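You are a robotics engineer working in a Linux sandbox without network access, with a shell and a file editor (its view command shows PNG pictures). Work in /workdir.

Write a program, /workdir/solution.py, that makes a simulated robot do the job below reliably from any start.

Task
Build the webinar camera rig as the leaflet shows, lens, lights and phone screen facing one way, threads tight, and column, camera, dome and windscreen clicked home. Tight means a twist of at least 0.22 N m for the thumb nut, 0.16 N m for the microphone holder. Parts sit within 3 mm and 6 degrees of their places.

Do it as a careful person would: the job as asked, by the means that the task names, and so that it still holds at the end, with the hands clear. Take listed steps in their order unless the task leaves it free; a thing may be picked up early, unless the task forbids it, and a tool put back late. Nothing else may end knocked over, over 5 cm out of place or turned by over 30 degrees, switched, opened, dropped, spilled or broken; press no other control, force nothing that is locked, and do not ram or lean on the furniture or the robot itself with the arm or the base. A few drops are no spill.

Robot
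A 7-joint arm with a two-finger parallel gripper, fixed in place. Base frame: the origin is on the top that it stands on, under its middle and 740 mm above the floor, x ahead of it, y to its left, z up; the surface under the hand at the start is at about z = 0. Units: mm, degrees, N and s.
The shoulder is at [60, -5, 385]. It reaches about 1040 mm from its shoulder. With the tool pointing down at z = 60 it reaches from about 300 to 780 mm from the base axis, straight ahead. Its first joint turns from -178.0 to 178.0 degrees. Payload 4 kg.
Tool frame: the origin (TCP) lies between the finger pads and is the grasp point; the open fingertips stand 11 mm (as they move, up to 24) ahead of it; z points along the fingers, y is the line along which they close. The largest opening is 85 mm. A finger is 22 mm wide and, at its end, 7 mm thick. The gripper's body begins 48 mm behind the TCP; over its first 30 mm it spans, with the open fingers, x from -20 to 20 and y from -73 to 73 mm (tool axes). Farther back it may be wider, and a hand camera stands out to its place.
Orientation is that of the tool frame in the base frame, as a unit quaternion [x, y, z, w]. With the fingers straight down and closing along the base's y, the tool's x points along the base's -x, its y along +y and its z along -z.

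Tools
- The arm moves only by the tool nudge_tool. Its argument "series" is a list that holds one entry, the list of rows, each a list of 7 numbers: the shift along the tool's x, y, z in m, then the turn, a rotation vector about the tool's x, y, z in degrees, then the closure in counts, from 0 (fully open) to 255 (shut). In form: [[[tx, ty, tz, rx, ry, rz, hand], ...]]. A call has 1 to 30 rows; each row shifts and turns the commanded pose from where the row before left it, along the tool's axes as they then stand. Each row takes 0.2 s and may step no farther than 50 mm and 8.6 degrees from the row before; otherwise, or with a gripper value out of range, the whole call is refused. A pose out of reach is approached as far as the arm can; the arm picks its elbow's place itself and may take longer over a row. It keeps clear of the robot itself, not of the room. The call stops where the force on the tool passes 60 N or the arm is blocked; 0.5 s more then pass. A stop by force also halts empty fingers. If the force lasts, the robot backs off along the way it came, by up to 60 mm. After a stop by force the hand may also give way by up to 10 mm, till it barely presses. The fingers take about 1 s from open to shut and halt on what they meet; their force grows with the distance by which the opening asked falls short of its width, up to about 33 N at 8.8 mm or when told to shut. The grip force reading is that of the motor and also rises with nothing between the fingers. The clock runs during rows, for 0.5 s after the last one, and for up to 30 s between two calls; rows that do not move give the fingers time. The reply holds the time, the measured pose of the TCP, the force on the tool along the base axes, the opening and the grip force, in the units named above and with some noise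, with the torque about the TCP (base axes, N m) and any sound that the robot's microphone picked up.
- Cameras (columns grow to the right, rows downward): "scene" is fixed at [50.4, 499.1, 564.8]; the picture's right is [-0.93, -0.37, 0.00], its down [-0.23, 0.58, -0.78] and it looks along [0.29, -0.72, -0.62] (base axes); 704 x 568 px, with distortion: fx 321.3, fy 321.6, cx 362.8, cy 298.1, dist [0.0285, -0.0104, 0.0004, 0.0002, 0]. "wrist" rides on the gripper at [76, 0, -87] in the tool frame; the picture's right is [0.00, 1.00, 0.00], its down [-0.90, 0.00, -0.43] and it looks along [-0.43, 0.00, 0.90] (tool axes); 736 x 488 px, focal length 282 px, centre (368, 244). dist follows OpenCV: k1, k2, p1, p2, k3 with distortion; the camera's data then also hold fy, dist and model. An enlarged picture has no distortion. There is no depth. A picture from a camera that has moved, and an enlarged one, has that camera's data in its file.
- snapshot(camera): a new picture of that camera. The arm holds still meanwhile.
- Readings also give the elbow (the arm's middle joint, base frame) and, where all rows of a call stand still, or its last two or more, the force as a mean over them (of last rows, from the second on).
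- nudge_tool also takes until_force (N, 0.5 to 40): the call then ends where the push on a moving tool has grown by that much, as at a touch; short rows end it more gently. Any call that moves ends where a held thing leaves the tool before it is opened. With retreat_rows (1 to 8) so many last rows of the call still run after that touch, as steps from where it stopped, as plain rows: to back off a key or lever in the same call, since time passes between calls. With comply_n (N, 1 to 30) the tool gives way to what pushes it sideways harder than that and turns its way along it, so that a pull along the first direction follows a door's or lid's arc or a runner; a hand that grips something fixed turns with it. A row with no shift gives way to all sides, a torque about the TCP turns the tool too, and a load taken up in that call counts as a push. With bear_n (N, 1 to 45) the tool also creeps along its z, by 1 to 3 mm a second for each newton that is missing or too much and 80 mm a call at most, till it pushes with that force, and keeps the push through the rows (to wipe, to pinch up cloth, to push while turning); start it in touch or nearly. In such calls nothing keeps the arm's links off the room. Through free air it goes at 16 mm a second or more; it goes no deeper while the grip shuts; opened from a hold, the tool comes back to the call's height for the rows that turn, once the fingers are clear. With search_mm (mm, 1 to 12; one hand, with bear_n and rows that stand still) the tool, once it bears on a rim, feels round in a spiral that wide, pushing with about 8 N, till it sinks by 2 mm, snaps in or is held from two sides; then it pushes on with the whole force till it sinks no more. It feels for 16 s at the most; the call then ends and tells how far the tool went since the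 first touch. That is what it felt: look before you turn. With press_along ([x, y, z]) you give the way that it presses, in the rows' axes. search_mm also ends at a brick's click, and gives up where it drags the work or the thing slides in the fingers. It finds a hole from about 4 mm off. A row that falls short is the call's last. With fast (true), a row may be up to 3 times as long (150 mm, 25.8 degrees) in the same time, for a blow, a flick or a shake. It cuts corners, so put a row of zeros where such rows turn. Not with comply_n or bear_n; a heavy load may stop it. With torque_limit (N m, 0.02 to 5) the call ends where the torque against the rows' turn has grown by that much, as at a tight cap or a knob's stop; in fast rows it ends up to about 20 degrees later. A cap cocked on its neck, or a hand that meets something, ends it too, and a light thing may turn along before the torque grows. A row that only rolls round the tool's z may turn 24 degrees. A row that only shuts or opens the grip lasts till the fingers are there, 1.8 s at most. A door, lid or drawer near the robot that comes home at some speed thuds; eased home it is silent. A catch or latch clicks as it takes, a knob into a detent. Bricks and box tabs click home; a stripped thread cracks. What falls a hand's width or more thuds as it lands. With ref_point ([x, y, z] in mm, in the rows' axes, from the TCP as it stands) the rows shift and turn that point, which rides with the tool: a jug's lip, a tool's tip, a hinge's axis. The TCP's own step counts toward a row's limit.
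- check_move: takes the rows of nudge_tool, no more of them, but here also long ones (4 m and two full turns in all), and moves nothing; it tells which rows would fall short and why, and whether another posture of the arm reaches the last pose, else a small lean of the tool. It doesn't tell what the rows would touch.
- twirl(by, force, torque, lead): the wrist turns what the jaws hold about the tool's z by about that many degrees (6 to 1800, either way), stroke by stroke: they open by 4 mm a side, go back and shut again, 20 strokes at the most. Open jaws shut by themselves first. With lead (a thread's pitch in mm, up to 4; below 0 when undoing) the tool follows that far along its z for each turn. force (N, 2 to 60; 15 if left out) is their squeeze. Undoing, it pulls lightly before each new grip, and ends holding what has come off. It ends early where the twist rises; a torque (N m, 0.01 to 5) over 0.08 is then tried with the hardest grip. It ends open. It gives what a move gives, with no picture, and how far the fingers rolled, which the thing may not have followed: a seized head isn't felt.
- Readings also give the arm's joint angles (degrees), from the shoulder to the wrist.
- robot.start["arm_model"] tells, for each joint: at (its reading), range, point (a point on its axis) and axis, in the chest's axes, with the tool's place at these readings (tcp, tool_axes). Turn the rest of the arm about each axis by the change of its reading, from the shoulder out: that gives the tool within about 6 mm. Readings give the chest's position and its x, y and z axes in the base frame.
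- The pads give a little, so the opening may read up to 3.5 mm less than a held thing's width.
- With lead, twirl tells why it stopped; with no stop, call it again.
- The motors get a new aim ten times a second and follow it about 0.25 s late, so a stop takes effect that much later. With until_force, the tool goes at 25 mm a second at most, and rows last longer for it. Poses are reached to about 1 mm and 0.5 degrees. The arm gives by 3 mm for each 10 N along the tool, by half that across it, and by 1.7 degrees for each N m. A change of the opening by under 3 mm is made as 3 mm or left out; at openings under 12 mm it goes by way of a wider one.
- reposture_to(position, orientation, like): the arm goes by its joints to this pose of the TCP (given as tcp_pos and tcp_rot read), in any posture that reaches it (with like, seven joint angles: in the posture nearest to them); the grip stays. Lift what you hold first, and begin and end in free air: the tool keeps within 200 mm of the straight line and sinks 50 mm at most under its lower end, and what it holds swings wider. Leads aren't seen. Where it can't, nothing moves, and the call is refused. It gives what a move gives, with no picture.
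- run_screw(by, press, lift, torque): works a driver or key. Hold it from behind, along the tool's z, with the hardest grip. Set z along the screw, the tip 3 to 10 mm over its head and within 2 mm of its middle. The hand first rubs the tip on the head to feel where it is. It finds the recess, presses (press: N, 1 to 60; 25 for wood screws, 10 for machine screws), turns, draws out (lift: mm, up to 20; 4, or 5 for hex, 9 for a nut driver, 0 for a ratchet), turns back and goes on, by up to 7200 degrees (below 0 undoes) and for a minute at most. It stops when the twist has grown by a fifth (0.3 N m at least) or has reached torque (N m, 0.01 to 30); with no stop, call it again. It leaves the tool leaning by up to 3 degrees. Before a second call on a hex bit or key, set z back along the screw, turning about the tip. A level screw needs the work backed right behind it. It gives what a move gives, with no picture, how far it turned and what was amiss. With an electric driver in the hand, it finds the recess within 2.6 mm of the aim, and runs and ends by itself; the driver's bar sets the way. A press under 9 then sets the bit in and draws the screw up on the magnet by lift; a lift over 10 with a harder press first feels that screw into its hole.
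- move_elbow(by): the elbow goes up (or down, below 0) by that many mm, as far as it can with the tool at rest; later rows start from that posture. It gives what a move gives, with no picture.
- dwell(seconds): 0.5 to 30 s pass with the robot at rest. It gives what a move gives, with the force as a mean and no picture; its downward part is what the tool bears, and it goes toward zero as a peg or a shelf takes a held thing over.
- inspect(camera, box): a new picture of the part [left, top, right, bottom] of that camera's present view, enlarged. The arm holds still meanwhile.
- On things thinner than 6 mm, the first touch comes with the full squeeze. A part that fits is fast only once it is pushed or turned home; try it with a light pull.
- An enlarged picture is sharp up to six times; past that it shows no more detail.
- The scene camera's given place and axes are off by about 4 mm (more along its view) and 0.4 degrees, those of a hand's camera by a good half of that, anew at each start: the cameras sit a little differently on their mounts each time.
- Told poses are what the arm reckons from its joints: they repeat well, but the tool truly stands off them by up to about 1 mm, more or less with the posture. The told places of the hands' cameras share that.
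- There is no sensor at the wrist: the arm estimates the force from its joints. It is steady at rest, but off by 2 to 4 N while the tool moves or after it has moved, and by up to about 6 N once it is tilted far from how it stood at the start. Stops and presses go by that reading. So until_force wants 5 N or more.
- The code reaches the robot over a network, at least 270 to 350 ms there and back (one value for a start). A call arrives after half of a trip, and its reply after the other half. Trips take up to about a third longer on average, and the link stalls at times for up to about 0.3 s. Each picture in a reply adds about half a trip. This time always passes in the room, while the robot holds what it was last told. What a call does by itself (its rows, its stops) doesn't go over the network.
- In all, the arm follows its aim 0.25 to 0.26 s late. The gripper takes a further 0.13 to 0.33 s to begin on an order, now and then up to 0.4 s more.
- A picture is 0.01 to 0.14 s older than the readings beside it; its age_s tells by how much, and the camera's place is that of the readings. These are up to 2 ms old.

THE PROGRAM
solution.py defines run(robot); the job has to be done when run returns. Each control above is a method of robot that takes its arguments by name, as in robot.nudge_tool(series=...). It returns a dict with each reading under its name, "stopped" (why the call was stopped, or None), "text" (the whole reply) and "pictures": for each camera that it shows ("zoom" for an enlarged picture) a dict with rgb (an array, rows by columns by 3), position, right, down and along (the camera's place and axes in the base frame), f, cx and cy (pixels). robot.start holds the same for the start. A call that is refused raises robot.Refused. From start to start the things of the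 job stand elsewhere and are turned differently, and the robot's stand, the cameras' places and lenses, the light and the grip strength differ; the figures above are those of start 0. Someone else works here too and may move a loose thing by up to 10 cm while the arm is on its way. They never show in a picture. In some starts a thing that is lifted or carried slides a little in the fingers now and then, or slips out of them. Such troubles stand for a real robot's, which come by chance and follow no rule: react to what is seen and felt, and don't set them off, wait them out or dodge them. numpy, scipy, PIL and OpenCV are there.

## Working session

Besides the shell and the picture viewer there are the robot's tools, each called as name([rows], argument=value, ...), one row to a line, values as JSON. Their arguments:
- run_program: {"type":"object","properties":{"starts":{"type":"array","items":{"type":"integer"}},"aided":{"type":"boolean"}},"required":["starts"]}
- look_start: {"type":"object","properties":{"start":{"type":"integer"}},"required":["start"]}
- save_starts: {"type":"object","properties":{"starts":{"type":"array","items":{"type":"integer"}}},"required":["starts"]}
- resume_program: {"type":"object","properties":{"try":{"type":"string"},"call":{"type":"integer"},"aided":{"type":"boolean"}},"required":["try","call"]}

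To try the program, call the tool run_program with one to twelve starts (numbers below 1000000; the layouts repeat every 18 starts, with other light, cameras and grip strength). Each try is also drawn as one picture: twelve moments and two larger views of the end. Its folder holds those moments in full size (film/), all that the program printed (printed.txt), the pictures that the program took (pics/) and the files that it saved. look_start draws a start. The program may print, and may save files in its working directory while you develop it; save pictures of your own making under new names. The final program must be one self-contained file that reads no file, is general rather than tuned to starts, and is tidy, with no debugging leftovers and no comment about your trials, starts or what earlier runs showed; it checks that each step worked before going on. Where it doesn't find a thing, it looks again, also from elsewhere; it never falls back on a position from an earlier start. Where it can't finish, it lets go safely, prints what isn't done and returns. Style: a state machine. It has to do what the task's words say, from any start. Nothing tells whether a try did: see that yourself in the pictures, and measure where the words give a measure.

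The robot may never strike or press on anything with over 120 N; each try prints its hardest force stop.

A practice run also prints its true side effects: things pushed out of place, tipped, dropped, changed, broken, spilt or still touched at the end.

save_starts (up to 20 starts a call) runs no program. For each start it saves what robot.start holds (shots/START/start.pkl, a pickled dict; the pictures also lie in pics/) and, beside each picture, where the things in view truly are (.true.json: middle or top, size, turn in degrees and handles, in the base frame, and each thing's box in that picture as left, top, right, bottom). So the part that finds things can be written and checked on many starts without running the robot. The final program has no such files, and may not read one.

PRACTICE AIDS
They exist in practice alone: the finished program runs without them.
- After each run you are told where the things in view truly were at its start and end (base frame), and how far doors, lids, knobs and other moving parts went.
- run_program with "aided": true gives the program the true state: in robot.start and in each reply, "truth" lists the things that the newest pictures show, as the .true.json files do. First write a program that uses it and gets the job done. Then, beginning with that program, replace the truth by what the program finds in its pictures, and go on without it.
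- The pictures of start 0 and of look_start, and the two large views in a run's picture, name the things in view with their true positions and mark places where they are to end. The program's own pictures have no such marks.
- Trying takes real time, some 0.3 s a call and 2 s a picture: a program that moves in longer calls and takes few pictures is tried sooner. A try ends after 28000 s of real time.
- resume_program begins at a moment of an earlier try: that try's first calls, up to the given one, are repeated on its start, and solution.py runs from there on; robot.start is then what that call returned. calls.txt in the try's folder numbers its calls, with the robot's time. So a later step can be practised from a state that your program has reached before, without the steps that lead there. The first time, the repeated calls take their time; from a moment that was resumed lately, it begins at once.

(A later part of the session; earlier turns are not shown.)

run_program(starts=[65,66,67,68,69,70])

```text
start 65: the program ran to its end; ended at 1517 s after 709 calls; force stops 0; side effects: none; picture: runs/027_start65/film.png
truly, at the start (base frame, mm): crossbar middle [340.0, 507.0, 29.0], turned 180.0 degrees; thick washer middle [530.0, 510.0, 19.0], turned 180.0 degrees; video light middle [-81.0, 461.0, 18.0], turned 10.0 degrees; diffuser middle [130.0, 515.0, 41.0], turned 180.0 degrees; video light middle [-12.0, 392.0, 20.0], turned -2.0 degrees; diffuser middle [20.0, 515.0, 41.0], turned 180.0 degrees; pencil microphone middle [587.0, 271.0, 52.0], turned -61.0 degrees; phone cradle middle [140.0, 331.0, 25.0], turned -15.0 degrees; pink phone middle [20.0, 310.0, 75.0], turned 180.0 degrees; square column middle [645.0, 450.0, 23.0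], turned 148.0 degrees; thumb nut middle [571.0, 570.0, 10.0], turned -55.0 degrees; small camera middle [655.0, 369.0, 36.0], turned -151.0 degrees; signal dome middle [694.0, 207.0, 9.0], turned -170.0 degrees; microphone holder middle [702.0, 281.0, 28.0], turned 94.0 degrees; foam windscreen middle [786.0, 484.0, 18.0], turned -92.0 degrees; rig parts board middle [340.0, 395.0, 15.0], turned 180.0 degrees
truly, at the end (base frame, mm): crossbar middle [341.0, 335.0, 149.0], turned 180.0 degrees; thick washer middle [341.0, 305.0, 153.0], turned 34.0 degrees; video light middle [226.0, 307.0, 178.0], turned 179.0 degrees; diffuser middle [457.0, 309.0, 197.0], turned -1.0 degrees; video light middle [456.0, 304.0, 178.0], turned 179.0 degrees; diffuser middle [226.0, 311.0, 197.0], turned 179.0 degrees; pencil microphone middle [426.0, 391.0, 84.0], turned -76.0 degrees; phone cradle middle [260.0, 391.0, 32.0], turned 0.0 degrees; pink phone middle [259.0, 391.0, 91.0], turned -180.0 degrees; square column middle [341.0, 305.0, 90.0], turned 0.0 degrees; thumb nut middle [341.0, 305.0, 164.0], turned 9.0 degrees; small camera middle [341.0, 371.0, 169.0], turned 180.0 degrees; signal dome middle [341.0, 363.0, 202.0], turned 36.0 degrees; microphone holder middle [426.0, 390.0, 44.0], turned -97.0 degrees; foam windscreen middle [426.0, 391.0, 123.0], turned -168.0 degrees; rig parts board middle [340.0, 395.0, 15.0], turned 180.0 degrees
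microphone holder: the part has moved
The rig is built.

start 66: the program ran to its end; ended at 1534 s after 543 calls; force stops 0; side effects: pressed on wall left with the arm or base; picture: runs/027_start66/film.png
truly, at the start (base frame, mm): crossbar middle [507.0, 310.0, 29.0], turned 90.0 degrees; thick washer middle [510.0, 120.0, 19.0], turned 90.0 degrees; video light middle [388.0, 531.0, 31.0], turned -7.0 degrees; diffuser middle [515.0, 520.0, 41.0], turned 90.0 degrees; video light middle [373.0, 619.0, 20.0], turned 0.0 degrees; diffuser middle [515.0, 630.0, 41.0], turned 90.0 degrees; pencil microphone middle [532.0, -71.0, 52.0], turned -114.0 degrees; phone cradle middle [328.0, 526.0, 25.0], turned 90.0 degrees; pink phone middle [310.0, 630.0, 75.0], turned 90.0 degrees; square column middle [284.0, 63.0, 23.0], turned -19.0 degrees; thumb nut middle [461.0, -19.0, 17.0], turned -169.0 degrees; small camera middle [417.0, 100.0, 37.0], turned 90.0 degrees; signal dome middle [334.0, -122.0, 9.0], turned -83.0 degrees; microphone holder middle [441.0, 36.0, 28.0], turned -164.0 degrees; foam windscreen middle [476.0, -99.0, 29.0], turned -166.0 degrees; rig parts board middle [395.0, 310.0, 15.0], turned 90.0 degrees
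truly, at the end (base frame, mm): crossbar middle [335.0, 310.0, 149.0], turned 91.0 degrees; video light middle [307.0, 195.0, 178.0], turned 91.0 degrees; diffuser middle [515.0, 520.0, 41.0], turned 90.0 degrees; video light middle [491.0, 174.0, 20.0], turned 30.0 degrees; diffuser middle [515.0, 630.0, 41.0], turned 90.0 degrees; pencil microphone middle [532.0, -71.0, 52.0], turned -114.0 degrees; phone cradle middle [328.0, 526.0, 25.0], turned 90.0 degrees; pink phone middle [310.0, 630.0, 75.0], turned 90.0 degrees; square column middle [305.0, 310.0, 90.0], turned 90.0 degrees; thumb nut middle [305.0, 310.0, 164.0], turned -64.0 degrees; small camera middle [370.0, 311.0, 169.0], turned 91.0 degrees; signal dome middle [363.0, 311.0, 202.0], turned 61.0 degrees; microphone holder middle [390.0, 225.0, 44.0], turned -141.0 degrees; foam windscreen middle [476.0, -99.0, 29.0], turned -166.0 degrees; rig parts board middle [395.0, 310.0, 15.0], turned 90.0 degrees; rig base middle [350.0, 310.0, 26.0], turned 90.0 degrees
crossbar: the part sits 0.7 mm aside, 0.2 mm high and 4.0 degrees askew
dome: the arm fell short on its way (the arm was blocked (upper arm on something outside); the commanded pose is now the measured one)
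dome: the hand met something on its way in
dome: the arm fell short on its way (stopped in row 21: the arm was blocked (upper arm on something outside); the commanded pose is now the measured one)
dome: the arm fell short on its way (stopped in row 4: the arm was blocked (upper arm on something outside); the commanded pose is now the measured one)
dome: the arm fell short on its way (stopped in row 2: the arm was blocked (upper arm on something outside); the commanded pose is now the measured one)
dome: the arm fell short on its way (None)
dome: the arm fell short on its way (stopped in row 2: the arm was blocked (upper arm on something outside); the commanded pose is now the measured one)
dome: the hand met something on its way in
dome: the arm fell short on its way (stopped in row 4: the arm was blocked (upper arm on something outside); the commanded pose is now the measured one)
right light: the part has moved
Not done: right light, left diffuser, right diffuser, cradle, microphone, phone, windscreen

start 67: the program ran to its end; ended at 1426 s after 586 calls; force stops 0; side effects: none; picture: runs/027_start67/film.png
truly, at the start (base frame, mm): crossbar middle [390.0, 507.0, 29.0], turned 180.0 degrees; thick washer middle [580.0, 510.0, 19.0], turned 180.0 degrees; video light middle [-31.0, 471.0, 19.0], turned -152.0 degrees; diffuser middle [180.0, 515.0, 41.0], turned 180.0 degrees; video light middle [136.0, 371.0, 20.0], turned -13.0 degrees; diffuser middle [70.0, 515.0, 41.0], turned 180.0 degrees; pencil microphone middle [594.0, 470.0, 52.0], turned -178.0 degrees; phone cradle middle [180.0, 310.0, 25.0], turned 180.0 degrees; pink phone middle [70.0, 310.0, 75.0], turned 180.0 degrees; square column middle [613.0, 235.0, 23.0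], turned 3.0 degrees; thumb nut middle [811.0, 455.0, 10.0], turned -177.0 degrees; small camera middle [669.0, 521.0, 36.0], turned 6.0 degrees; signal dome middle [641.0, 289.0, 17.0], turned 122.0 degrees; microphone holder middle [727.0, 376.0, 28.0], turned -67.0 degrees; foam windscreen middle [598.0, 575.0, 25.0], turned -12.0 degrees; rig parts board middle [390.0, 395.0, 15.0], turned 180.0 degrees
truly, at the end (base frame, mm): crossbar middle [390.0, 335.0, 149.0], turned -180.0 degrees; video light middle [275.0, 305.0, 178.0], turned -180.0 degrees; diffuser middle [506.0, 310.0, 197.0], turned 0.0 degrees; video light middle [505.0, 306.0, 178.0], turned -180.0 degrees; diffuser middle [275.0, 310.0, 197.0], turned 0.0 degrees; pencil microphone middle [476.0, 390.0, 84.0], turned 109.0 degrees; phone cradle middle [310.0, 389.0, 32.0], turned -180.0 degrees; pink phone middle [311.0, 390.0, 91.0], turned -180.0 degrees; square column middle [390.0, 305.0, 90.0], turned 90.0 degrees; thumb nut middle [390.0, 305.0, 164.0], turned 109.0 degrees; small camera middle [390.0, 371.0, 169.0], turned -180.0 degrees; signal dome middle [390.0, 363.0, 202.0], turned 180.0 degrees; microphone holder middle [475.0, 390.0, 44.0], turned -155.0 degrees; foam windscreen middle [476.0, 390.0, 123.0], turned -158.0 degrees; rig parts board middle [390.0, 395.0, 15.0], turned 180.0 degrees; rig base middle [390.0, 350.0, 26.0], turned 180.0 degrees
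The rig is built.

start 68: the program ran to its end; ended at 1400 s after 611 calls; force stops 0; side effects: none; picture: runs/027_start68/film.png
truly, at the start (base frame, mm): crossbar middle [340.0, 457.0, 29.0], turned 180.0 degrees; thick washer middle [530.0, 460.0, 19.0], turned 180.0 degrees; video light middle [103.0, 391.0, 33.0], turned 155.0 degrees; diffuser middle [130.0, 465.0, 41.0], turned 180.0 degrees; video light middle [-27.0, 318.0, 20.0], turned 34.0 degrees; diffuser middle [20.0, 465.0, 41.0], turned 180.0 degrees; pencil microphone middle [683.0, 235.0, 52.0], turned -18.0 degrees; phone cradle middle [130.0, 260.0, 25.0], turned 180.0 degrees; pink phone middle [20.0, 260.0, 75.0], turned 180.0 degrees; square column middle [649.0, 376.0, 23.0], turned -8.0 degrees; thumb nut middle [587.0, 264.0, 17.0], turned 149.0 degrees; small camera middle [688.0, 492.0, 36.0], turned 103.0 degrees; signal dome middle [745.0, 427.0, 17.0], turned -149.0 degrees; microphone holder middle [600.0, 189.0, 28.0], turned 16.0 degrees; foam windscreen middle [768.0, 262.0, 24.0], turned -21.0 degrees; rig base middle [340.0, 300.0, 26.0], turned 180.0 degrees
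truly, at the end (base frame, mm): crossbar middle [340.0, 285.0, 149.0], turned -179.0 degrees; thick washer middle [341.0, 255.0, 153.0], turned -164.0 degrees; video light middle [456.0, 257.0, 178.0], turned -180.0 degrees; diffuser middle [455.0, 262.0, 197.0], turned 0.0 degrees; video light middle [225.0, 253.0, 178.0], turned -180.0 degrees; diffuser middle [225.0, 258.0, 197.0], turned 1.0 degrees; pencil microphone middle [425.0, 340.0, 84.0], turned -94.0 degrees; phone cradle middle [260.0, 340.0, 32.0], turned -180.0 degrees; pink phone middle [260.0, 341.0, 91.0], turned -180.0 degrees; square column middle [340.0, 255.0, 90.0], turned 90.0 degrees; thumb nut middle [340.0, 255.0, 164.0], turned 148.0 degrees; small camera middle [339.0, 321.0, 169.0], turned -179.0 degrees; signal dome middle [340.0, 313.0, 202.0], turned 145.0 degrees; microphone holder middle [425.0, 340.0, 44.0], turned -23.0 degrees; foam windscreen middle [425.0, 340.0, 123.0], turned -130.0 degrees; rig base middle [340.0, 300.0, 26.0], turned -180.0 degrees
The rig is built.

start 69: the program ran to its end; ended at 1684 s after 704 calls; force stops 0; side effects: none; picture: runs/027_start69/film.png
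truly, at the start (base frame, mm): crossbar middle [390.0, 507.0, 29.0], turned 180.0 degrees; thick washer middle [580.0, 510.0, 19.0], turned 180.0 degrees; video light middle [173.0, 456.0, 33.0], turned 111.0 degrees; diffuser middle [180.0, 515.0, 41.0], turned 180.0 degrees; video light middle [86.0, 367.0, 20.0], turned -80.0 degrees; diffuser middle [70.0, 515.0, 41.0], turned 180.0 degrees; pencil microphone middle [814.0, 424.0, 44.0], turned -121.0 degrees; phone cradle middle [200.0, 597.0, 12.0], turned 172.0 degrees; pink phone middle [70.0, 310.0, 75.0], turned 180.0 degrees; square column middle [565.0, 334.0, 23.0], turned 81.0 degrees; thumb nut middle [578.0, 255.0, 17.0], turned 87.0 degrees; small camera middle [770.0, 333.0, 36.0], turned -21.0 degrees; signal dome middle [597.0, 437.0, 17.0], turned 179.0 degrees; microphone holder middle [668.0, 375.0, 28.0], turned -35.0 degrees; foam windscreen middle [837.0, 537.0, 18.0], turned -92.0 degrees; rig parts board middle [390.0, 395.0, 15.0], turned 180.0 degrees
truly, at the end (base frame, mm): crossbar middle [390.0, 334.0, 149.0], turned -180.0 degrees; video light middle [506.0, 304.0, 178.0], turned -180.0 degrees; diffuser middle [506.0, 310.0, 197.0], turned 0.0 degrees; video light middle [276.0, 304.0, 178.0], turned 180.0 degrees; diffuser middle [275.0, 308.0, 197.0], turned 0.0 degrees; pencil microphone middle [270.0, 538.0, 19.0], turned 23.0 degrees; phone cradle middle [310.0, 390.0, 32.0], turned 0.0 degrees; pink phone middle [310.0, 391.0, 91.0], turned -180.0 degrees; square column middle [390.0, 305.0, 90.0], turned 180.0 degrees; thumb nut middle [390.0, 305.0, 164.0], turned -18.0 degrees; small camera middle [390.0, 370.0, 169.0], turned -180.0 degrees; signal dome middle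 [390.0, 362.0, 202.0], turned 166.0 degrees; microphone holder middle [475.0, 390.0, 44.0], turned -5.0 degrees; foam windscreen middle [249.0, 586.0, 18.0], turned 23.0 degrees; rig parts board middle [390.0, 395.0, 15.0], turned 180.0 degrees; rig base middle [390.0, 350.0, 26.0], turned 180.0 degrees
camera: the part has moved
camera: the part isn't to be seen
windscreen: no clear way to the part
windscreen: the hand met something on its way in
windscreen: the hand met something on its way in
windscreen: the part sits 2.0 mm aside, 22.9 mm high and 6.6 degrees askew
windscreen: the arm fell short on its way (None)
windscreen: the arm fell short on its way (stopped in row 11: the force on the tool changed by as much as was asked; the commanded pose now lies on the row's line, as far along as the tool got)
windscreen: the arm fell short on its way (stopped in row 1: the force on the tool changed by as much as was asked; the commanded pose now lies on the row's line, as far along as the tool got)
windscreen: the arm fell short on its way (stopped in row 1: the force on the tool changed by as much as was asked; the commanded pose now lies on the row's line, as far along as the tool got)
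windscreen: the arm fell short on its way (stopped in row 1: the force on the tool changed by as much as was asked; the commanded pose now lies on the row's line, as far along as the tool got)
windscreen: the arm fell short on its way (stopped in row 1: the force on the tool changed by as much as was asked; the commanded pose now lies on the row's line, as far along as the tool got)
windscreen: the arm fell short on its way (stopped in row 1: the force on the tool changed by as much as was asked; the commanded pose now lies on the row's line, as far along as the tool got)
windscreen: the arm fell short on its way (stopped in row 1: the force on the tool changed by as much as was asked; the commanded pose now lies on the row's line, as far along as the tool got)
windscreen: the arm fell short on its way (stopped in row 2: the force on the tool changed by as much as was asked; the commanded pose now lies on the row's line, as far along as the tool got)
Not done: windscreen

start 70: the program ran to its end; ended at 1656 s after 673 calls; force stops 0; side effects: none; picture: runs/027_start70/film.png
truly, at the start (base frame, mm): crossbar middle [390.0, 457.0, 29.0], turned 180.0 degrees; thick washer middle [580.0, 460.0, 19.0], turned 180.0 degrees; video light middle [165.0, 329.0, 42.0], turned 55.0 degrees; diffuser middle [180.0, 465.0, 41.0], turned 180.0 degrees; video light middle [151.0, 409.0, 20.0], turned 177.0 degrees; diffuser middle [70.0, 465.0, 41.0], turned 180.0 degrees; pencil microphone middle [486.0, 181.0, 52.0], turned 28.0 degrees; phone cradle middle [180.0, 260.0, 25.0], turned 180.0 degrees; pink phone middle [70.0, 260.0, 75.0], turned 180.0 degrees; square column middle [716.0, 178.0, 18.0], turned 138.0 degrees; thumb nut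 middle [749.0, 231.0, 17.0], turned 137.0 degrees; small camera middle [647.0, 403.0, 36.0], turned -113.0 degrees; signal dome middle [526.0, 186.0, 17.0], turned 172.0 degrees; microphone holder middle [736.0, 485.0, 28.0], turned 89.0 degrees; foam windscreen middle [753.0, 326.0, 29.0], turned -5.0 degrees; rig leaflet middle [368.0, 51.0, 133.0], turned -179.0 degrees
truly, at the end (base frame, mm): crossbar middle [389.0, 285.0, 149.0], turned -179.0 degrees; video light middle [505.0, 257.0, 178.0], turned -179.0 degrees; diffuser middle [506.0, 262.0, 197.0], turned 1.0 degrees; video light middle [275.0, 254.0, 178.0], turned -179.0 degrees; diffuser middle [276.0, 259.0, 197.0], turned -179.0 degrees; pencil microphone middle [476.0, 340.0, 84.0], turned 170.0 degrees; phone cradle middle [310.0, 341.0, 32.0], turned 179.0 degrees; pink phone middle [309.0, 341.0, 91.0], turned 179.0 degrees; square column middle [390.0, 255.0, 90.0], turned 90.0 degrees; thumb nut middle [390.0, 255.0, 164.0], turned -38.0 degrees; small camera middle [389.0, 321.0, 169.0], turned -179.0 degrees; signal dome middle [389.0, 313.0, 202.0], turned 108.0 degrees; microphone holder middle [475.0, 340.0, 44.0], turned 112.0 degrees; foam windscreen middle [476.0, 340.0, 123.0], turned -112.0 degrees; rig leaflet middle [368.0, 51.0, 133.0], turned -179.0 degrees; rig base middle [390.0, 300.0, 26.0], turned 180.0 degrees
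The rig is built.
```

```bash
cd /workdir && cp -r src tmp/src_027 && grep -c "" runs/027_start66/o.txt && grep -n "^== \|BUG\|REFUSED\|LEAFLET" runs/027_start66/o.txt | head -60; cat dev/log.sh; cat src/h_room.py
```

```text
328
2:== microphone holder call 28 base [0. 0. 0.][0. 0. 0.] t 37.40 cpu 65 real 236 MB 437
15:== column call 71 base [0. 0. 0.][0. 0. 0.] t 231.90 cpu 74 real 476 MB 437
37:== crossbar call 134 base [0. 0. 0.][0. 0. 0.] t 345.40 cpu 88 real 641 MB 437
57:== washer call 193 base [0. 0. 0.][0. 0. 0.] t 433.20 cpu 101 real 765 MB 437
66:== thumb nut call 216 base [0. 0. 0.][0. 0. 0.] t 472.50 cpu 107 real 817 MB 437
81:== camera call 265 base [0. 0. 0.][0. 0. 0.] t 731.70 cpu 117 real 1220 MB 437
93:== dome call 299 base [0. 0. 0.][0. 0. 0.] t 785.50 cpu 125 real 1304 MB 437
193:== left light call 403 base [0. 0. 0.][0. 0. 0.] t 1254.90 cpu 613 real 2255 MB 437
240:== right light call 453 base [0. 0. 0.][0. 0. 0.] t 1350.90 cpu 628 real 2394 MB 437
#!/bin/bash
# usage: log.sh RUN_START [from-regex] [to-regex]
sed -n "/${2:-^}/,/${3:-NEVERMATCH}/p" /workdir/runs/${1/_/_start}/o.txt | grep -v -E "held 0.[789][0-9] op [0-9.]*  [0-9]*$|^found" | sed -E 's/\[ +/[/g; s/ +/ /g; s/-0\. /0 /g; s/-0\.\]/0]/g; s/ \]/]/g; s/\. / /g; s/\.\]/]/g; s/ MB [0-9]+//; s/, / /g; s/nudge_//' | sed -E "s#\|? ?stops so far.*##" | grep -v -E "^ #[0-9]+ \[[0-9]*\] t=[0-9]+ [hz]=[-0-9.]+ F=\[[^]]*\] *$" | cut -c1-${W:-170}
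# -------------------------------------------------------------- clearances

STAND = Shape(Box((-95, 125), (-135, 220), (0, 112), "robot"), rod(36, 112, 900, "robot").at(-55, 170),
              rod(50, 112, 330, "robot").at(60, 0), gap=14, skin_gap=14)
MAT_RIM = gather(MAT.pieces[0].edges(3))[0]
MAT_RIM = MAT_RIM[MAT_RIM[:, 2] == BOARD_TOP]


@functools.lru_cache(200)
def hand_boxes(narrow, wide, sweep=0.0, padding=0.0):
    """The room that the hand takes at all openings in a range and on its way in, as middles and half sizes."""
    low = np.array([[box.low for box in finger_boxes(o) + BODY_BOXES] for o in (narrow, wide)]).min(0)
    high = np.array([[box.high for box in finger_boxes(o) + BODY_BOXES] for o in (narrow, wide)]).max(0)
    extra = padding * (high[:, 2:] < fingertip(wide) - 20)
    low, high = low - extra - sweep * Z, high + extra
    return (low + high) / 2, (high - low) / 2


def box_gaps(points, boxes):
    middles, halves = boxes
    return np.max(np.abs(points[:, None] - middles) - halves, -1)


class Room:
    """What stands in the arm's way: the desk, the board and clouds of points on all else."""

    def __init__(self, board, things):
        self.to_board = inverse(board)
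        clouds = [apply(T, shape.cloud) for shape, T in things]
        self.fixed = np.vstack(clouds) if clouds else np.zeros((0, 3))
        self.cloud = np.vstack([self.fixed, STAND.cloud, apply(board, MAT_RIM)])
        self.tall = self.fixed[self.fixed[:, 2] > 70][::3]

    def ground(self, points, border=0.0):
        local = apply(self.to_board, points)
        return BOARD_TOP * np.all(np.abs(local[..., :2]) < BOARD_HALF + border, -1)

    def room_gap(self, points, border=6.0):
        """How far points stay above the ground and within the space that belongs to the job."""
        local = apply(self.to_board, points)
        sideways = np.minimum(JOB_HALF_WIDTH - np.abs(local[..., 0]), JOB_BACK - local[..., 1])
        return np.minimum(points[..., 2] - self.ground(points, border), sideways).min(-1, initial=999)

    def near(self, points, margin):
        low, high = points.min(0) - margin, points.max(0) + margin
        cloud = self.cloud[self.cloud[:, 2] > low[2]]
        return cloud[np.all((cloud > low) & (cloud < high), 1)]

    def hand_gaps(self, tools, boxes):
        """The hand's height over the ground, for many tool poses at once."""
        return self.room_gap(apply(tools, (boxes[0][:, None] + boxes[1][:, None] * CORNERS).reshape(-1, 3)), 1)

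    def hand_gap(self, tool, boxes, enough=20):
        corners = apply(tool, (boxes[0][:, None] + boxes[1][:, None] * CORNERS).reshape(-1, 3))
        local = apply(inverse(tool), self.near(corners, enough))
        local = local[(local[:, 2] < 25 + enough) & ((np.abs(local[:, 0]) < 20 + enough) | (local[:, 2] < enough - 83))]
        return min(box_gaps(local, boxes).min(initial=enough), enough)

    def thing_gap(self, shape, T, enough=20):
        corners = apply(T, shape.box())
        local = apply(inverse(T), self.near(corners, enough))
        local = local[np.all((local > shape.low - enough) & (local < shape.high + enough), 1)]
        return min(shape.body.distance(local).min(initial=enough), enough)

    def arm_gap(self, joints):
        """How far the upper arm and the forearm stay from things; joints as Kinematics.forward gives them."""
        gap = self.room_gap(joints[[3, 5]]) - 55
        for a, b in ((joints[1], joints[3]), (joints[3], joints[5])):
            share = np.clip((self.tall - a) @ (b - a) / ((b - a) @ (b - a)), 0, 1)
            gap = min(gap, np.linalg.norm(self.tall - a - share[:, None] * (b - a), axis=1).min(initial=999) - 55)
        return gap
```

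View /workdir/runs/027_start66/film.png

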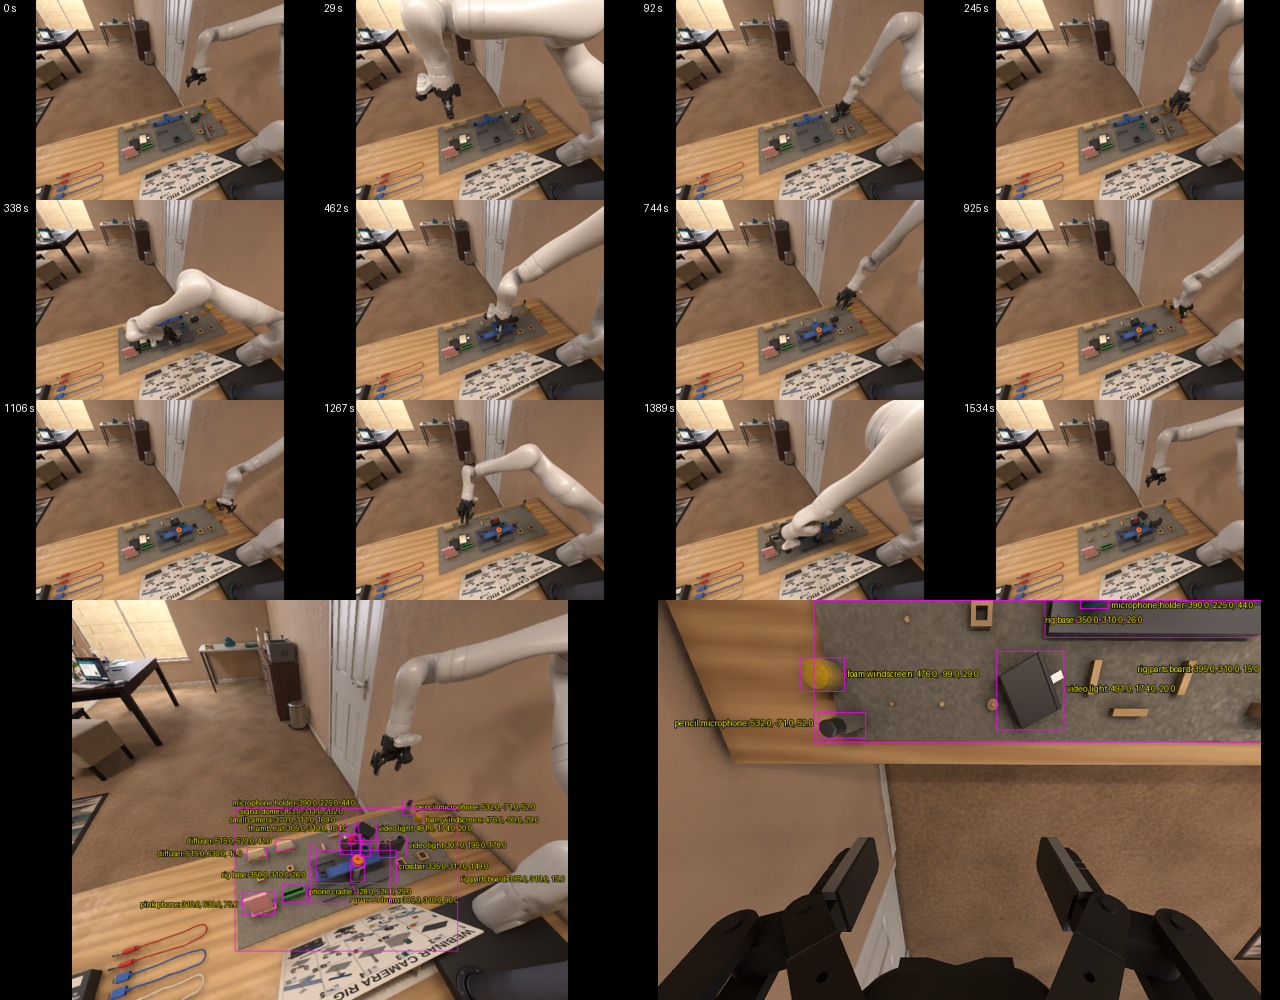

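```bash
cd /workdir && W=210 dev/log.sh 027_66 "== dome" "== left light" | head -110
```

```text
== dome call 299 base [0 0 0][0 0 0] t 785.50 cpu 125 real 1304
 examine dome 0.77 [-432 61 8] tilt 90 [-18.8 -3.8 -3.9][-7.5 -66.1 150] [61 62]
 plan rest 7.05 tilt 5>0 w 23.0 slack 7.0 at [11.5 14.1 11.5] [-122 -133.7 17.1] cpu 177
 #306 repost[] t=838 z=82.2 F=[-0.4 -1.3 0.6] the arm was blocked (upper arm on something outside) the upper arm leant on something up to 64 N | hardest press of base trunk or arm so far: 63 N 
!! dome: the arm fell short on its way (the arm was blocked (upper arm on something outside); the commanded pose is now the measured one)
 plan rest 7.05 tilt 5>0 w 23.0 slack 7.0 at [11.5 14.1 11.5] [-122 -133.7 17.1] cpu 230
 #308 [] t=870 z=82.2 F=[-0.5 -1.3 0.6] hardest press of base trunk or arm so far: 63 N 
 #309 [14] t=871 z=82.2 F=[-1.9 0.3 0.4] hardest press of base trunk or arm so far: 63 N 
 confirm True 0.65 [0 0 0.2][0.7 0.1 0.3] 63
 #311 [] t=874 z=66.7 F=[0.5 -0.3 -0.3] row 2: the arm was blocked (upper arm on something outside) the upper arm leant on something up to 70 N | hardest press of base trunk or arm so far: 68 N 
 #312 [9] t=877 z=46.7 F=[0.3 -0.7 1.7] row 2: the arm was blocked (upper arm on something outside) the upper arm leant on something up to 81 N | hardest press of base trunk or arm so far: 79 N 
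!! dome: the hand met something on its way in
 #313 [] t=878 z=46.7 F=[0.0 -0.8 1.8] hardest press of base trunk or arm so far: 79 N 
 #314 [] t=880 z=102.0 F=[-0.7 -1.3 -1.0] hardest press of base trunk or arm so far: 79 N 
 #315 [] t=883 z=101.1 F=[-0.8 -1.9 1.7] hardest press of base trunk or arm so far: 79 N 
 #317 [] t=886 z=99.7 F=[0.6 -1.8 1.6] hardest press of base trunk or arm so far: 79 N 
 examine dome 0.80 [-432 61 8] tilt 91 [0.1 -0.2 0.4][-3.8 1.1 0] [64 65]
 plan rest 6.88 tilt 8>0 w 23.0 slack 7.0 at [-12.8 -15.4 11.5] [-106.3 -137.9 17.1] cpu 284
 #320 [] t=919 z=99.8 F=[0.7 -2.1 1.7] hardest press of base trunk or arm so far: 79 N 
 #321 [] t=925 z=89.5 F=[-0.6 -1.6 1.0] row 21: the arm was blocked (upper arm on something outside) the upper arm leant on something up to 71 N | hardest press of base trunk or arm so far: 79 N 
!! dome: the arm fell short on its way (stopped in row 21: the arm was blocked (upper arm on something outside); the commanded pose is now the measured one)
 plan rest 6.88 tilt 8>0 w 23.0 slack 7.0 at [-12.8 -15.4 11.5] [-106.3 -137.9 17.1] cpu 337
 #323 [] t=957 z=89.5 F=[-0.7 -1.5 1.2] hardest press of base trunk or arm so far: 79 N 
 #324 [14] t=959 z=87.7 F=[-1.2 -0.8 2.0] row 4: the arm was blocked (upper arm on something outside) the upper arm leant on something up to 64 N | hardest press of base trunk or arm so far: 79 N 
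!! dome: the arm fell short on its way (stopped in row 4: the arm was blocked (upper arm on something outside); the commanded pose is now the measured one)
 plan rest 6.88 tilt 8>0 w 23.0 slack 7.0 at [-12.8 -15.4 11.5] [-106.3 -137.9 17.1] cpu 391
 #326 [] t=990 z=87.7 F=[-1.2 -0.6 2.2] hardest press of base trunk or arm so far: 79 N 
 #327 [14] t=993 z=85.4 F=[-0.8 -1.3 1.0] row 2: the arm was blocked (upper arm on something outside) the upper arm leant on something up to 68 N | hardest press of base trunk or arm so far: 79 N 
!! dome: the arm fell short on its way (stopped in row 2: the arm was blocked (upper arm on something outside); the commanded pose is now the measured one)
 plan rest 6.88 tilt 8>0 w 23.0 slack 7.0 at [-12.8 -15.4 11.5] [-106.3 -137.9 17.1] cpu 445
 #329 [] t=1025 z=85.4 F=[-0.7 -1.3 1.0] hardest press of base trunk or arm so far: 79 N 
 #330 [14] t=1027 z=83.6 F=[-0.5 -1.5 2.2] the upper arm leant on something up to 45 N | hardest press of base trunk or arm so far: 79 N 
!! dome: the arm fell short on its way (None)
 plan rest 6.88 tilt 8>0 w 23.0 slack 7.0 at [-12.8 -15.4 11.5] [-106.3 -137.9 17.1] cpu 495
 #332 [] t=1058 z=83.6 F=[-0.2 -1.4 2.2] the upper arm leant on something up to 46 N | hardest press of base trunk or arm so far: 79 N 
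 #333 [14] t=1060 z=84.2 F=[0.1 -2.3 1.3] row 2: the arm was blocked (upper arm on something outside) the upper arm leant on something up to 66 N | hardest press of base trunk or arm so far: 79 N 
!! dome: the arm fell short on its way (stopped in row 2: the arm was blocked (upper arm on something outside); the commanded pose is now the measured one)
 plan rest 6.88 tilt 8>0 w 23.0 slack 7.0 at [-12.8 -15.4 11.5] [-106.3 -137.9 17.1] cpu 544
 #335 [] t=1092 z=84.1 F=[0.2 -2.2 1.2] hardest press of base trunk or arm so far: 79 N 
 #336 [14] t=1093 z=84.1 F=[1.5 0.0 0.4] hardest press of base trunk or arm so far: 79 N 
 confirm True 0.65 [-0.1 -0.1 -0.2][0.3 -1.1 0.2] 66
 #338 [] t=1096 z=64.0 F=[-0.2 0.1 0.9] row 2: the arm was blocked (upper arm on something outside) the upper arm leant on something up to 71 N | hardest press of base trunk or arm so far: 79 N 
 #339 [9] t=1099 z=40.1 F=[-0.7 -1.1 1.8] row 2: the arm was blocked (upper arm on something outside) the upper arm leant on something up to 74 N | hardest press of base trunk or arm so far: 79 N 
!! dome: the hand met something on its way in
 #340 [] t=1101 z=40.2 F=[-0.8 -0.9 1.7] hardest press of base trunk or arm so far: 79 N 
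 #341 [] t=1103 z=94.9 F=[0.4 -0.1 0.9] hardest press of base trunk or arm so far: 79 N 
 #342 [] t=1106 z=112.3 F=[0.3 -1.7 1.1] row 4: the arm was blocked (upper arm on something outside) the upper arm leant on something up to 77 N | hardest press of base trunk or arm so far: 79 N 
 examine dome 0.00 LOST []
!! dome: the arm fell short on its way (stopped in row 4: the arm was blocked (upper arm on something outside); the commanded pose is now the measured one)
 #344 [14] t=1115 z=305.5 F=[-0.3 -1.9 0.6] hardest press of base trunk or arm so far: 79 N 
 #347 [] t=1119 z=246.5 F=[0.1 -2.1 2.9] hardest press of base trunk or arm so far: 79 N 
 #350 [] t=1123 z=271.4 F=[-0.5 -1.8 2.0] hardest press of base trunk or arm so far: 79 N 
 look_for dome [-432 59 8] tilt 91
 #353 [] t=1130 z=126.1 F=[0.6 -1.9 1.5] hardest press of base trunk or arm so far: 79 N 
 #355 [] t=1133 z=126.5 F=[-0.3 -1.3 1.6] hardest press of base trunk or arm so far: 79 N 
 examine dome 0.81 [-432 59 9] tilt 90 [0.2 0.3 0][-2.8 -1.5 0.4] [67 68]
 plan rest 6.16 tilt 5>0 w 23.0 slack 7.0 at [12.8 -12.8 11.5] [-122 -133.7 17.1] cpu 597
 #358 [] t=1166 z=126.5 F=[-0.1 -1.5 1.7] hardest press of base trunk or arm so far: 79 N 
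 #359 repost[] t=1174 z=82.3 F=[0.2 -0.4 0.4] hardest press of base trunk or arm so far: 79 N 
 #360 [] t=1176 z=82.1 F=[0.7 -0.7 0.8] hardest press of base trunk or arm so far: 79 N 
 confirm True 0.67 [-0.1 -0.1 -0.2][-0.9 -0.2 -0.2] 69
 #362 [] t=1177 z=48.2 F=[-0.1 -0.4 1.3] hardest press of base trunk or arm so far: 79 N 
 #363 [9] t=1179 z=28.2 F=[-0.1 -0.8 0.3] hardest press of base trunk or arm so far: 79 N 
 #364 [] t=1181 z=28.0 F=[-0.1 -1.0 0.2] hardest press of base trunk or arm so far: 79 N 
 #365 [14] t=1183 h=22.2 F=[0.6 -0.4 0.0] hardest press of base trunk or arm so far: 79 N 
 held 0.58 op 22.70 70
 #367 [] t=1188 h=19.6 F=[-0.5 -1.2 1.2] hardest press of base trunk or arm so far: 79 N 
 held 0.60 op 22.70 71
 #369 [] t=1190 h=12.4 F=[1.2 -0.6 -0.7] hardest press of base trunk or arm so far: 79 N 
 #370 [5] t=1193 h=-0.0 F=[-0.5 -0.7 1.2] row 8: TOUCH hardest press of base trunk or arm so far: 79 N 
 #371 [] t=1194 z=35.7 F=[-0.5 -0.6 1.0] hardest press of base trunk or arm so far: 79 N 
 #372 [] t=1196 z=91.2 F=[-0.2 -1.2 0.3] hardest press of base trunk or arm so far: 79 N 
 #373 [] t=1198 z=133.5 F=[0.2 -0.5 -0.2] hardest press of base trunk or arm so far: 79 N 
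 #375 [] t=1201 z=103.6 F=[1.1 0.0 -0.6] hardest press of base trunk or arm so far: 79 N 
 examine dome 0.81 [-112 -126 17] tilt 90 [-1.1 -0.4 0.2][47.7 -83.3 -0.5] [72 73]
 plan final 9.00 tilt 6>90 w 17.8 slack 7.0 at [18.3 0 14.7] cpu 608
 #378 [] t=1212 z=103.5 F=[1.1 0.0 -0.6] hardest press of base trunk or arm so far: 79 N 
 #379 [] t=1216 z=90.1 F=[1.0 -1.5 -0.3] hardest press of base trunk or arm so far: 79 N 
 confirm True 0.84 [0.1 0 -0.1][-0.4 0.2 0.1] 74
 #381 [] t=1217 z=56.8 F=[-0.2 -1.1 1.7] hardest press of base trunk or arm so far: 79 N 
 #382 [9] t=1219 z=35.5 F=[0.4 -0.7 0.8] hardest press of base trunk or arm so far: 79 N 
 #383 [] t=1221 z=35.5 F=[0.5 -1.7 1.3] hardest press of base trunk or arm so far: 79 N 
 #384 [14] t=1223 h=-143.4 F=[0.0 -0.1 0.0] hardest press of base trunk or arm so far: 79 N 
 #386 [] t=1228 h=62.0 F=[0.8 -0.3 -1.4] hardest press of base trunk or arm so far: 79 N 
 #387 repost[] t=1232 h=61.7 F=[0.0 -1.9 0.8] hardest press of base trunk or arm so far: 79 N 
 #388 [] t=1235 h=12.1 F=[0.0 -1.7 2.3] hardest press of base trunk or arm so far: 79 N 
 #391 [] t=1238 h=9.9 F=[0.3 -0.9 3.0] hardest press of base trunk or arm so far: 79 N 
 #392 [] t=1239 h=10.3 F=[0.1 -1.0 2.8] hardest press of base trunk or arm so far: 79 N 
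 #393 [] t=1240 h=10.6 F=[0.1 -0.7 2.8] hardest press of base trunk or arm so far: 79 N 
 aligned: seat moved [0.1 0.1 -0.1] off [0.3 0.1 10.6][0.2 0.2 -0.3]
 #394 [7] t=1242 h=2.0 F=[0.1 -1.6 3.9] row 6: TOUCH hardest press of base trunk or arm so far: 79 N 
 inserted [0.2 0.3 1.9][-0.1 0 0.4] 
 #395 [32] t=1246 h=-3.6 F=[-2.7 -5.8 32.3] heard: snap | hardest press of base trunk or arm so far: 79 N 
 #396 [] t=1247 h=-3.1 F=[-1.8 -2.3 15.8] hardest press of base trunk or arm so far: 79 N 
 #397 [] t=1248 z=201.3 F=[-0.2 -1.4 2.0] hardest press of base trunk or arm so far: 79 N 
 #398 [] t=1250 z=195.5 F=[-0.2 -2.3 1.8] hardest press of base trunk or arm so far: 79 N 
 #401 [] t=1255 z=298.1 F=[0.7 -1.2 1.0] hardest press of base trunk or arm so far: 79 N 
 seat True 0.78 [0.3 0 0.5][0 0.3 3.5] [77 78]
== left light call 403 base [0 0 0][0 0 0] t 1254.90 cpu 613 real 2255
```

```bash
cd /workdir && cat src/g_arm.py; grep -n "JOB_HALF_WIDTH\|JOB_BACK\|BOARD_HALF" src/*.py
```

```text
# -------------------------------------------------------------- kinematics

def about_z(a):
    c, s, o = np.cos(a), np.sin(a), np.zeros_like(a)
    return np.stack([c, -s, o, s, c, o, o, o, o + 1], -1).reshape(a.shape + (3, 3))


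def about_y(a):
    c, s, o = np.cos(a), np.sin(a), np.zeros_like(a)
    return np.stack([c, o, s, o, o + 1, o, -s, o, c], -1).reshape(a.shape + (3, 3))


def wrapped(a):
    return (a + 180) % 360 - 180


class Kinematics:
    """The arm as a shoulder, an elbow and a wrist; joint angles in degrees."""

    SWIVELS = np.array([0, -15, 15, -30, 30, -50, 50])

    def __init__(self, start):
        model = start["arm_model"]
        self.limits = np.array(model["range"], float)
        self.points = np.array(model["point"], float) + start["chest position"]
        self.axes = unit(np.array(model["axis"], float))
        self.tool = pose(Rotation.from_matrix(np.transpose(model["tool_axes"])).as_matrix(),
                         np.add(model["tcp"], start["chest position"]))
        self.tool, self.points, self.axes = self.forward(-np.array(model["at"]))
        self.shoulder = np.r_[self.points[0, :2], self.points[1, 2]]
        heights = np.r_[self.points[[1, 3, 5], 2], self.tool[2, 3]]
        self.upper, self.fore, self.hand = np.diff(heights)

    def forward(self, q):
        """The tool's pose, and a point on each joint's axis with that axis."""
        turns = Rotation.from_rotvec(self.axes * np.asarray(q)[:, None], degrees=True).as_matrix()
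        rot, pos, points, axes = np.eye(3), np.zeros(3), [], []
        for point, axis, step in zip(self.points, self.axes, turns):
            points.append(rot @ point + pos)
            axes.append(rot @ axis)
            pos = pos + rot @ (point - step @ point)
            rot = rot @ step
        return pose(rot, pos) @ self.tool, np.array(points), np.array(axes)

    def postures(self, tools):
        """For each tool pose, joint angles at several elbow places and both wrist bends, with their costs."""
        wrist = tools[:, :3, 3] - self.hand * tools[:, :3, 2] - self.shoulder
        span = np.linalg.norm(wrist, axis=1)[:, None, None]
        line = unit(wrist)[:, None]
        foot = (self.upper ** 2 - self.fore ** 2 + span ** 2) / (2 * span)
        up = unit(Z - line[..., 2:] * line)
        swivel = np.radians(self.SWIVELS)[:, None]
        elbow = foot * line + np.sqrt(np.maximum(self.upper ** 2 - foot ** 2, 0)) * (
            np.cos(swivel) * up + np.sin(swivel) * np.cross(line, up))
        q1, q2 = np.arctan2(elbow[..., 1], elbow[..., 0]), np.radians(angle(elbow, Z))
        rot = about_z(q1) @ about_y(q2)
        fore = np.einsum("nmji,nmj->nmi", rot, unit(wrist[:, None] - elbow))
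        q3, q4 = -np.arctan2(fore[..., 1], fore[..., 0]), np.radians(angle(fore, Z))
        rest = np.swapaxes(rot @ about_z(-q3) @ about_y(q4), -1, -2) @ (tools[:, None, :3, :3] @ self.tool[:3, :3].T)
        q5, q6 = -np.arctan2(rest[..., 1, 2], rest[..., 0, 2]), np.radians(angle(rest[..., 2], Z))
        q = np.degrees(np.stack([q1, q2, q3, q4, q5, q6, -np.arctan2(rest[..., 2, 1], -rest[..., 2, 0])], -1))
        q = np.concatenate([q, wrapped(q * [1, 1, 1, 1, 1, -1, 1] + [0, 0, 0, 0, 180, 0, 180])], 1)
        cost = self.strain(q) + np.tile(np.square(self.SWIVELS / 50), 2)
        return q, np.where(span[:, 0] < self.upper + self.fore - 3, cost, np.inf)

    def play(self, q):
        """How far each joint is from its nearer stop."""
        return np.minimum(q - self.limits[:, 0], self.limits[:, 1] - q)

    def strain(self, q):
        """How awkward a posture is: near a stop, stretched out, or with the wrist straight or bent back."""
        room = self.play(q)
        cost = np.sum(np.square(np.maximum(1 - room / [20, 15, 20, 30, 25, 14, 25], 0)), -1) * 3
        cost += 3 * np.square(np.maximum(1 - np.abs(q[..., 5]) / 25, 0)) + 1.5 * (q[..., 5] < 0)
        return np.where(room.min(-1) > 2, cost, np.inf)

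    def follow(self, q, tools):
        """The joint angles that the arm goes through along a path, moving least; None if it can't."""
        path, least = [], np.minimum(self.play(q) - 1, 2)
        for goal in tools:
            for _ in range(8):
                now, points, axes = self.forward(q)
                error = np.r_[(goal[:3, 3] - now[:3, 3]) / 300,
                              Rotation.from_matrix(goal[:3, :3] @ now[:3, :3].T).as_rotvec()]
                if np.abs(error).max() < 0.002:
                    break
                J = np.hstack([np.cross(axes, now[:3, 3] - points) / 300, axes]).T
                q = q + np.clip(np.degrees(J.T @ np.linalg.solve(J @ J.T + 1e-4 * np.eye(6), error)), -20, 20)
            else:
                return None
            if np.any(self.play(q) < least):
                return None
            path.append(q)


src/c_parts.py:43:BOARD_HALF, BOARD_TOP = np.array([410, 165]), 8.0
src/c_parts.py:44:JOB_HALF_WIDTH, JOB_BACK = 560, 590  # the walls and other people's things lie beyond
src/c_parts.py:46:MAT = Shape(Box(*2 * BOARD_HALF, (0, BOARD_TOP), "mat"), gap=8, skin_gap=20)
src/h_room.py:36:        return BOARD_TOP * np.all(np.abs(local[..., :2]) < BOARD_HALF + border, -1)
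src/h_room.py:41:        sideways = np.minimum(JOB_HALF_WIDTH - np.abs(local[..., 0]), JOB_BACK - local[..., 1])
src/j_finding.py:71:    on_mat = np.all(np.abs(apply(inverse(board), view.on_plane(pixels, BOARD_TOP))[:, :2]) < BOARD_HALF, 1)
```

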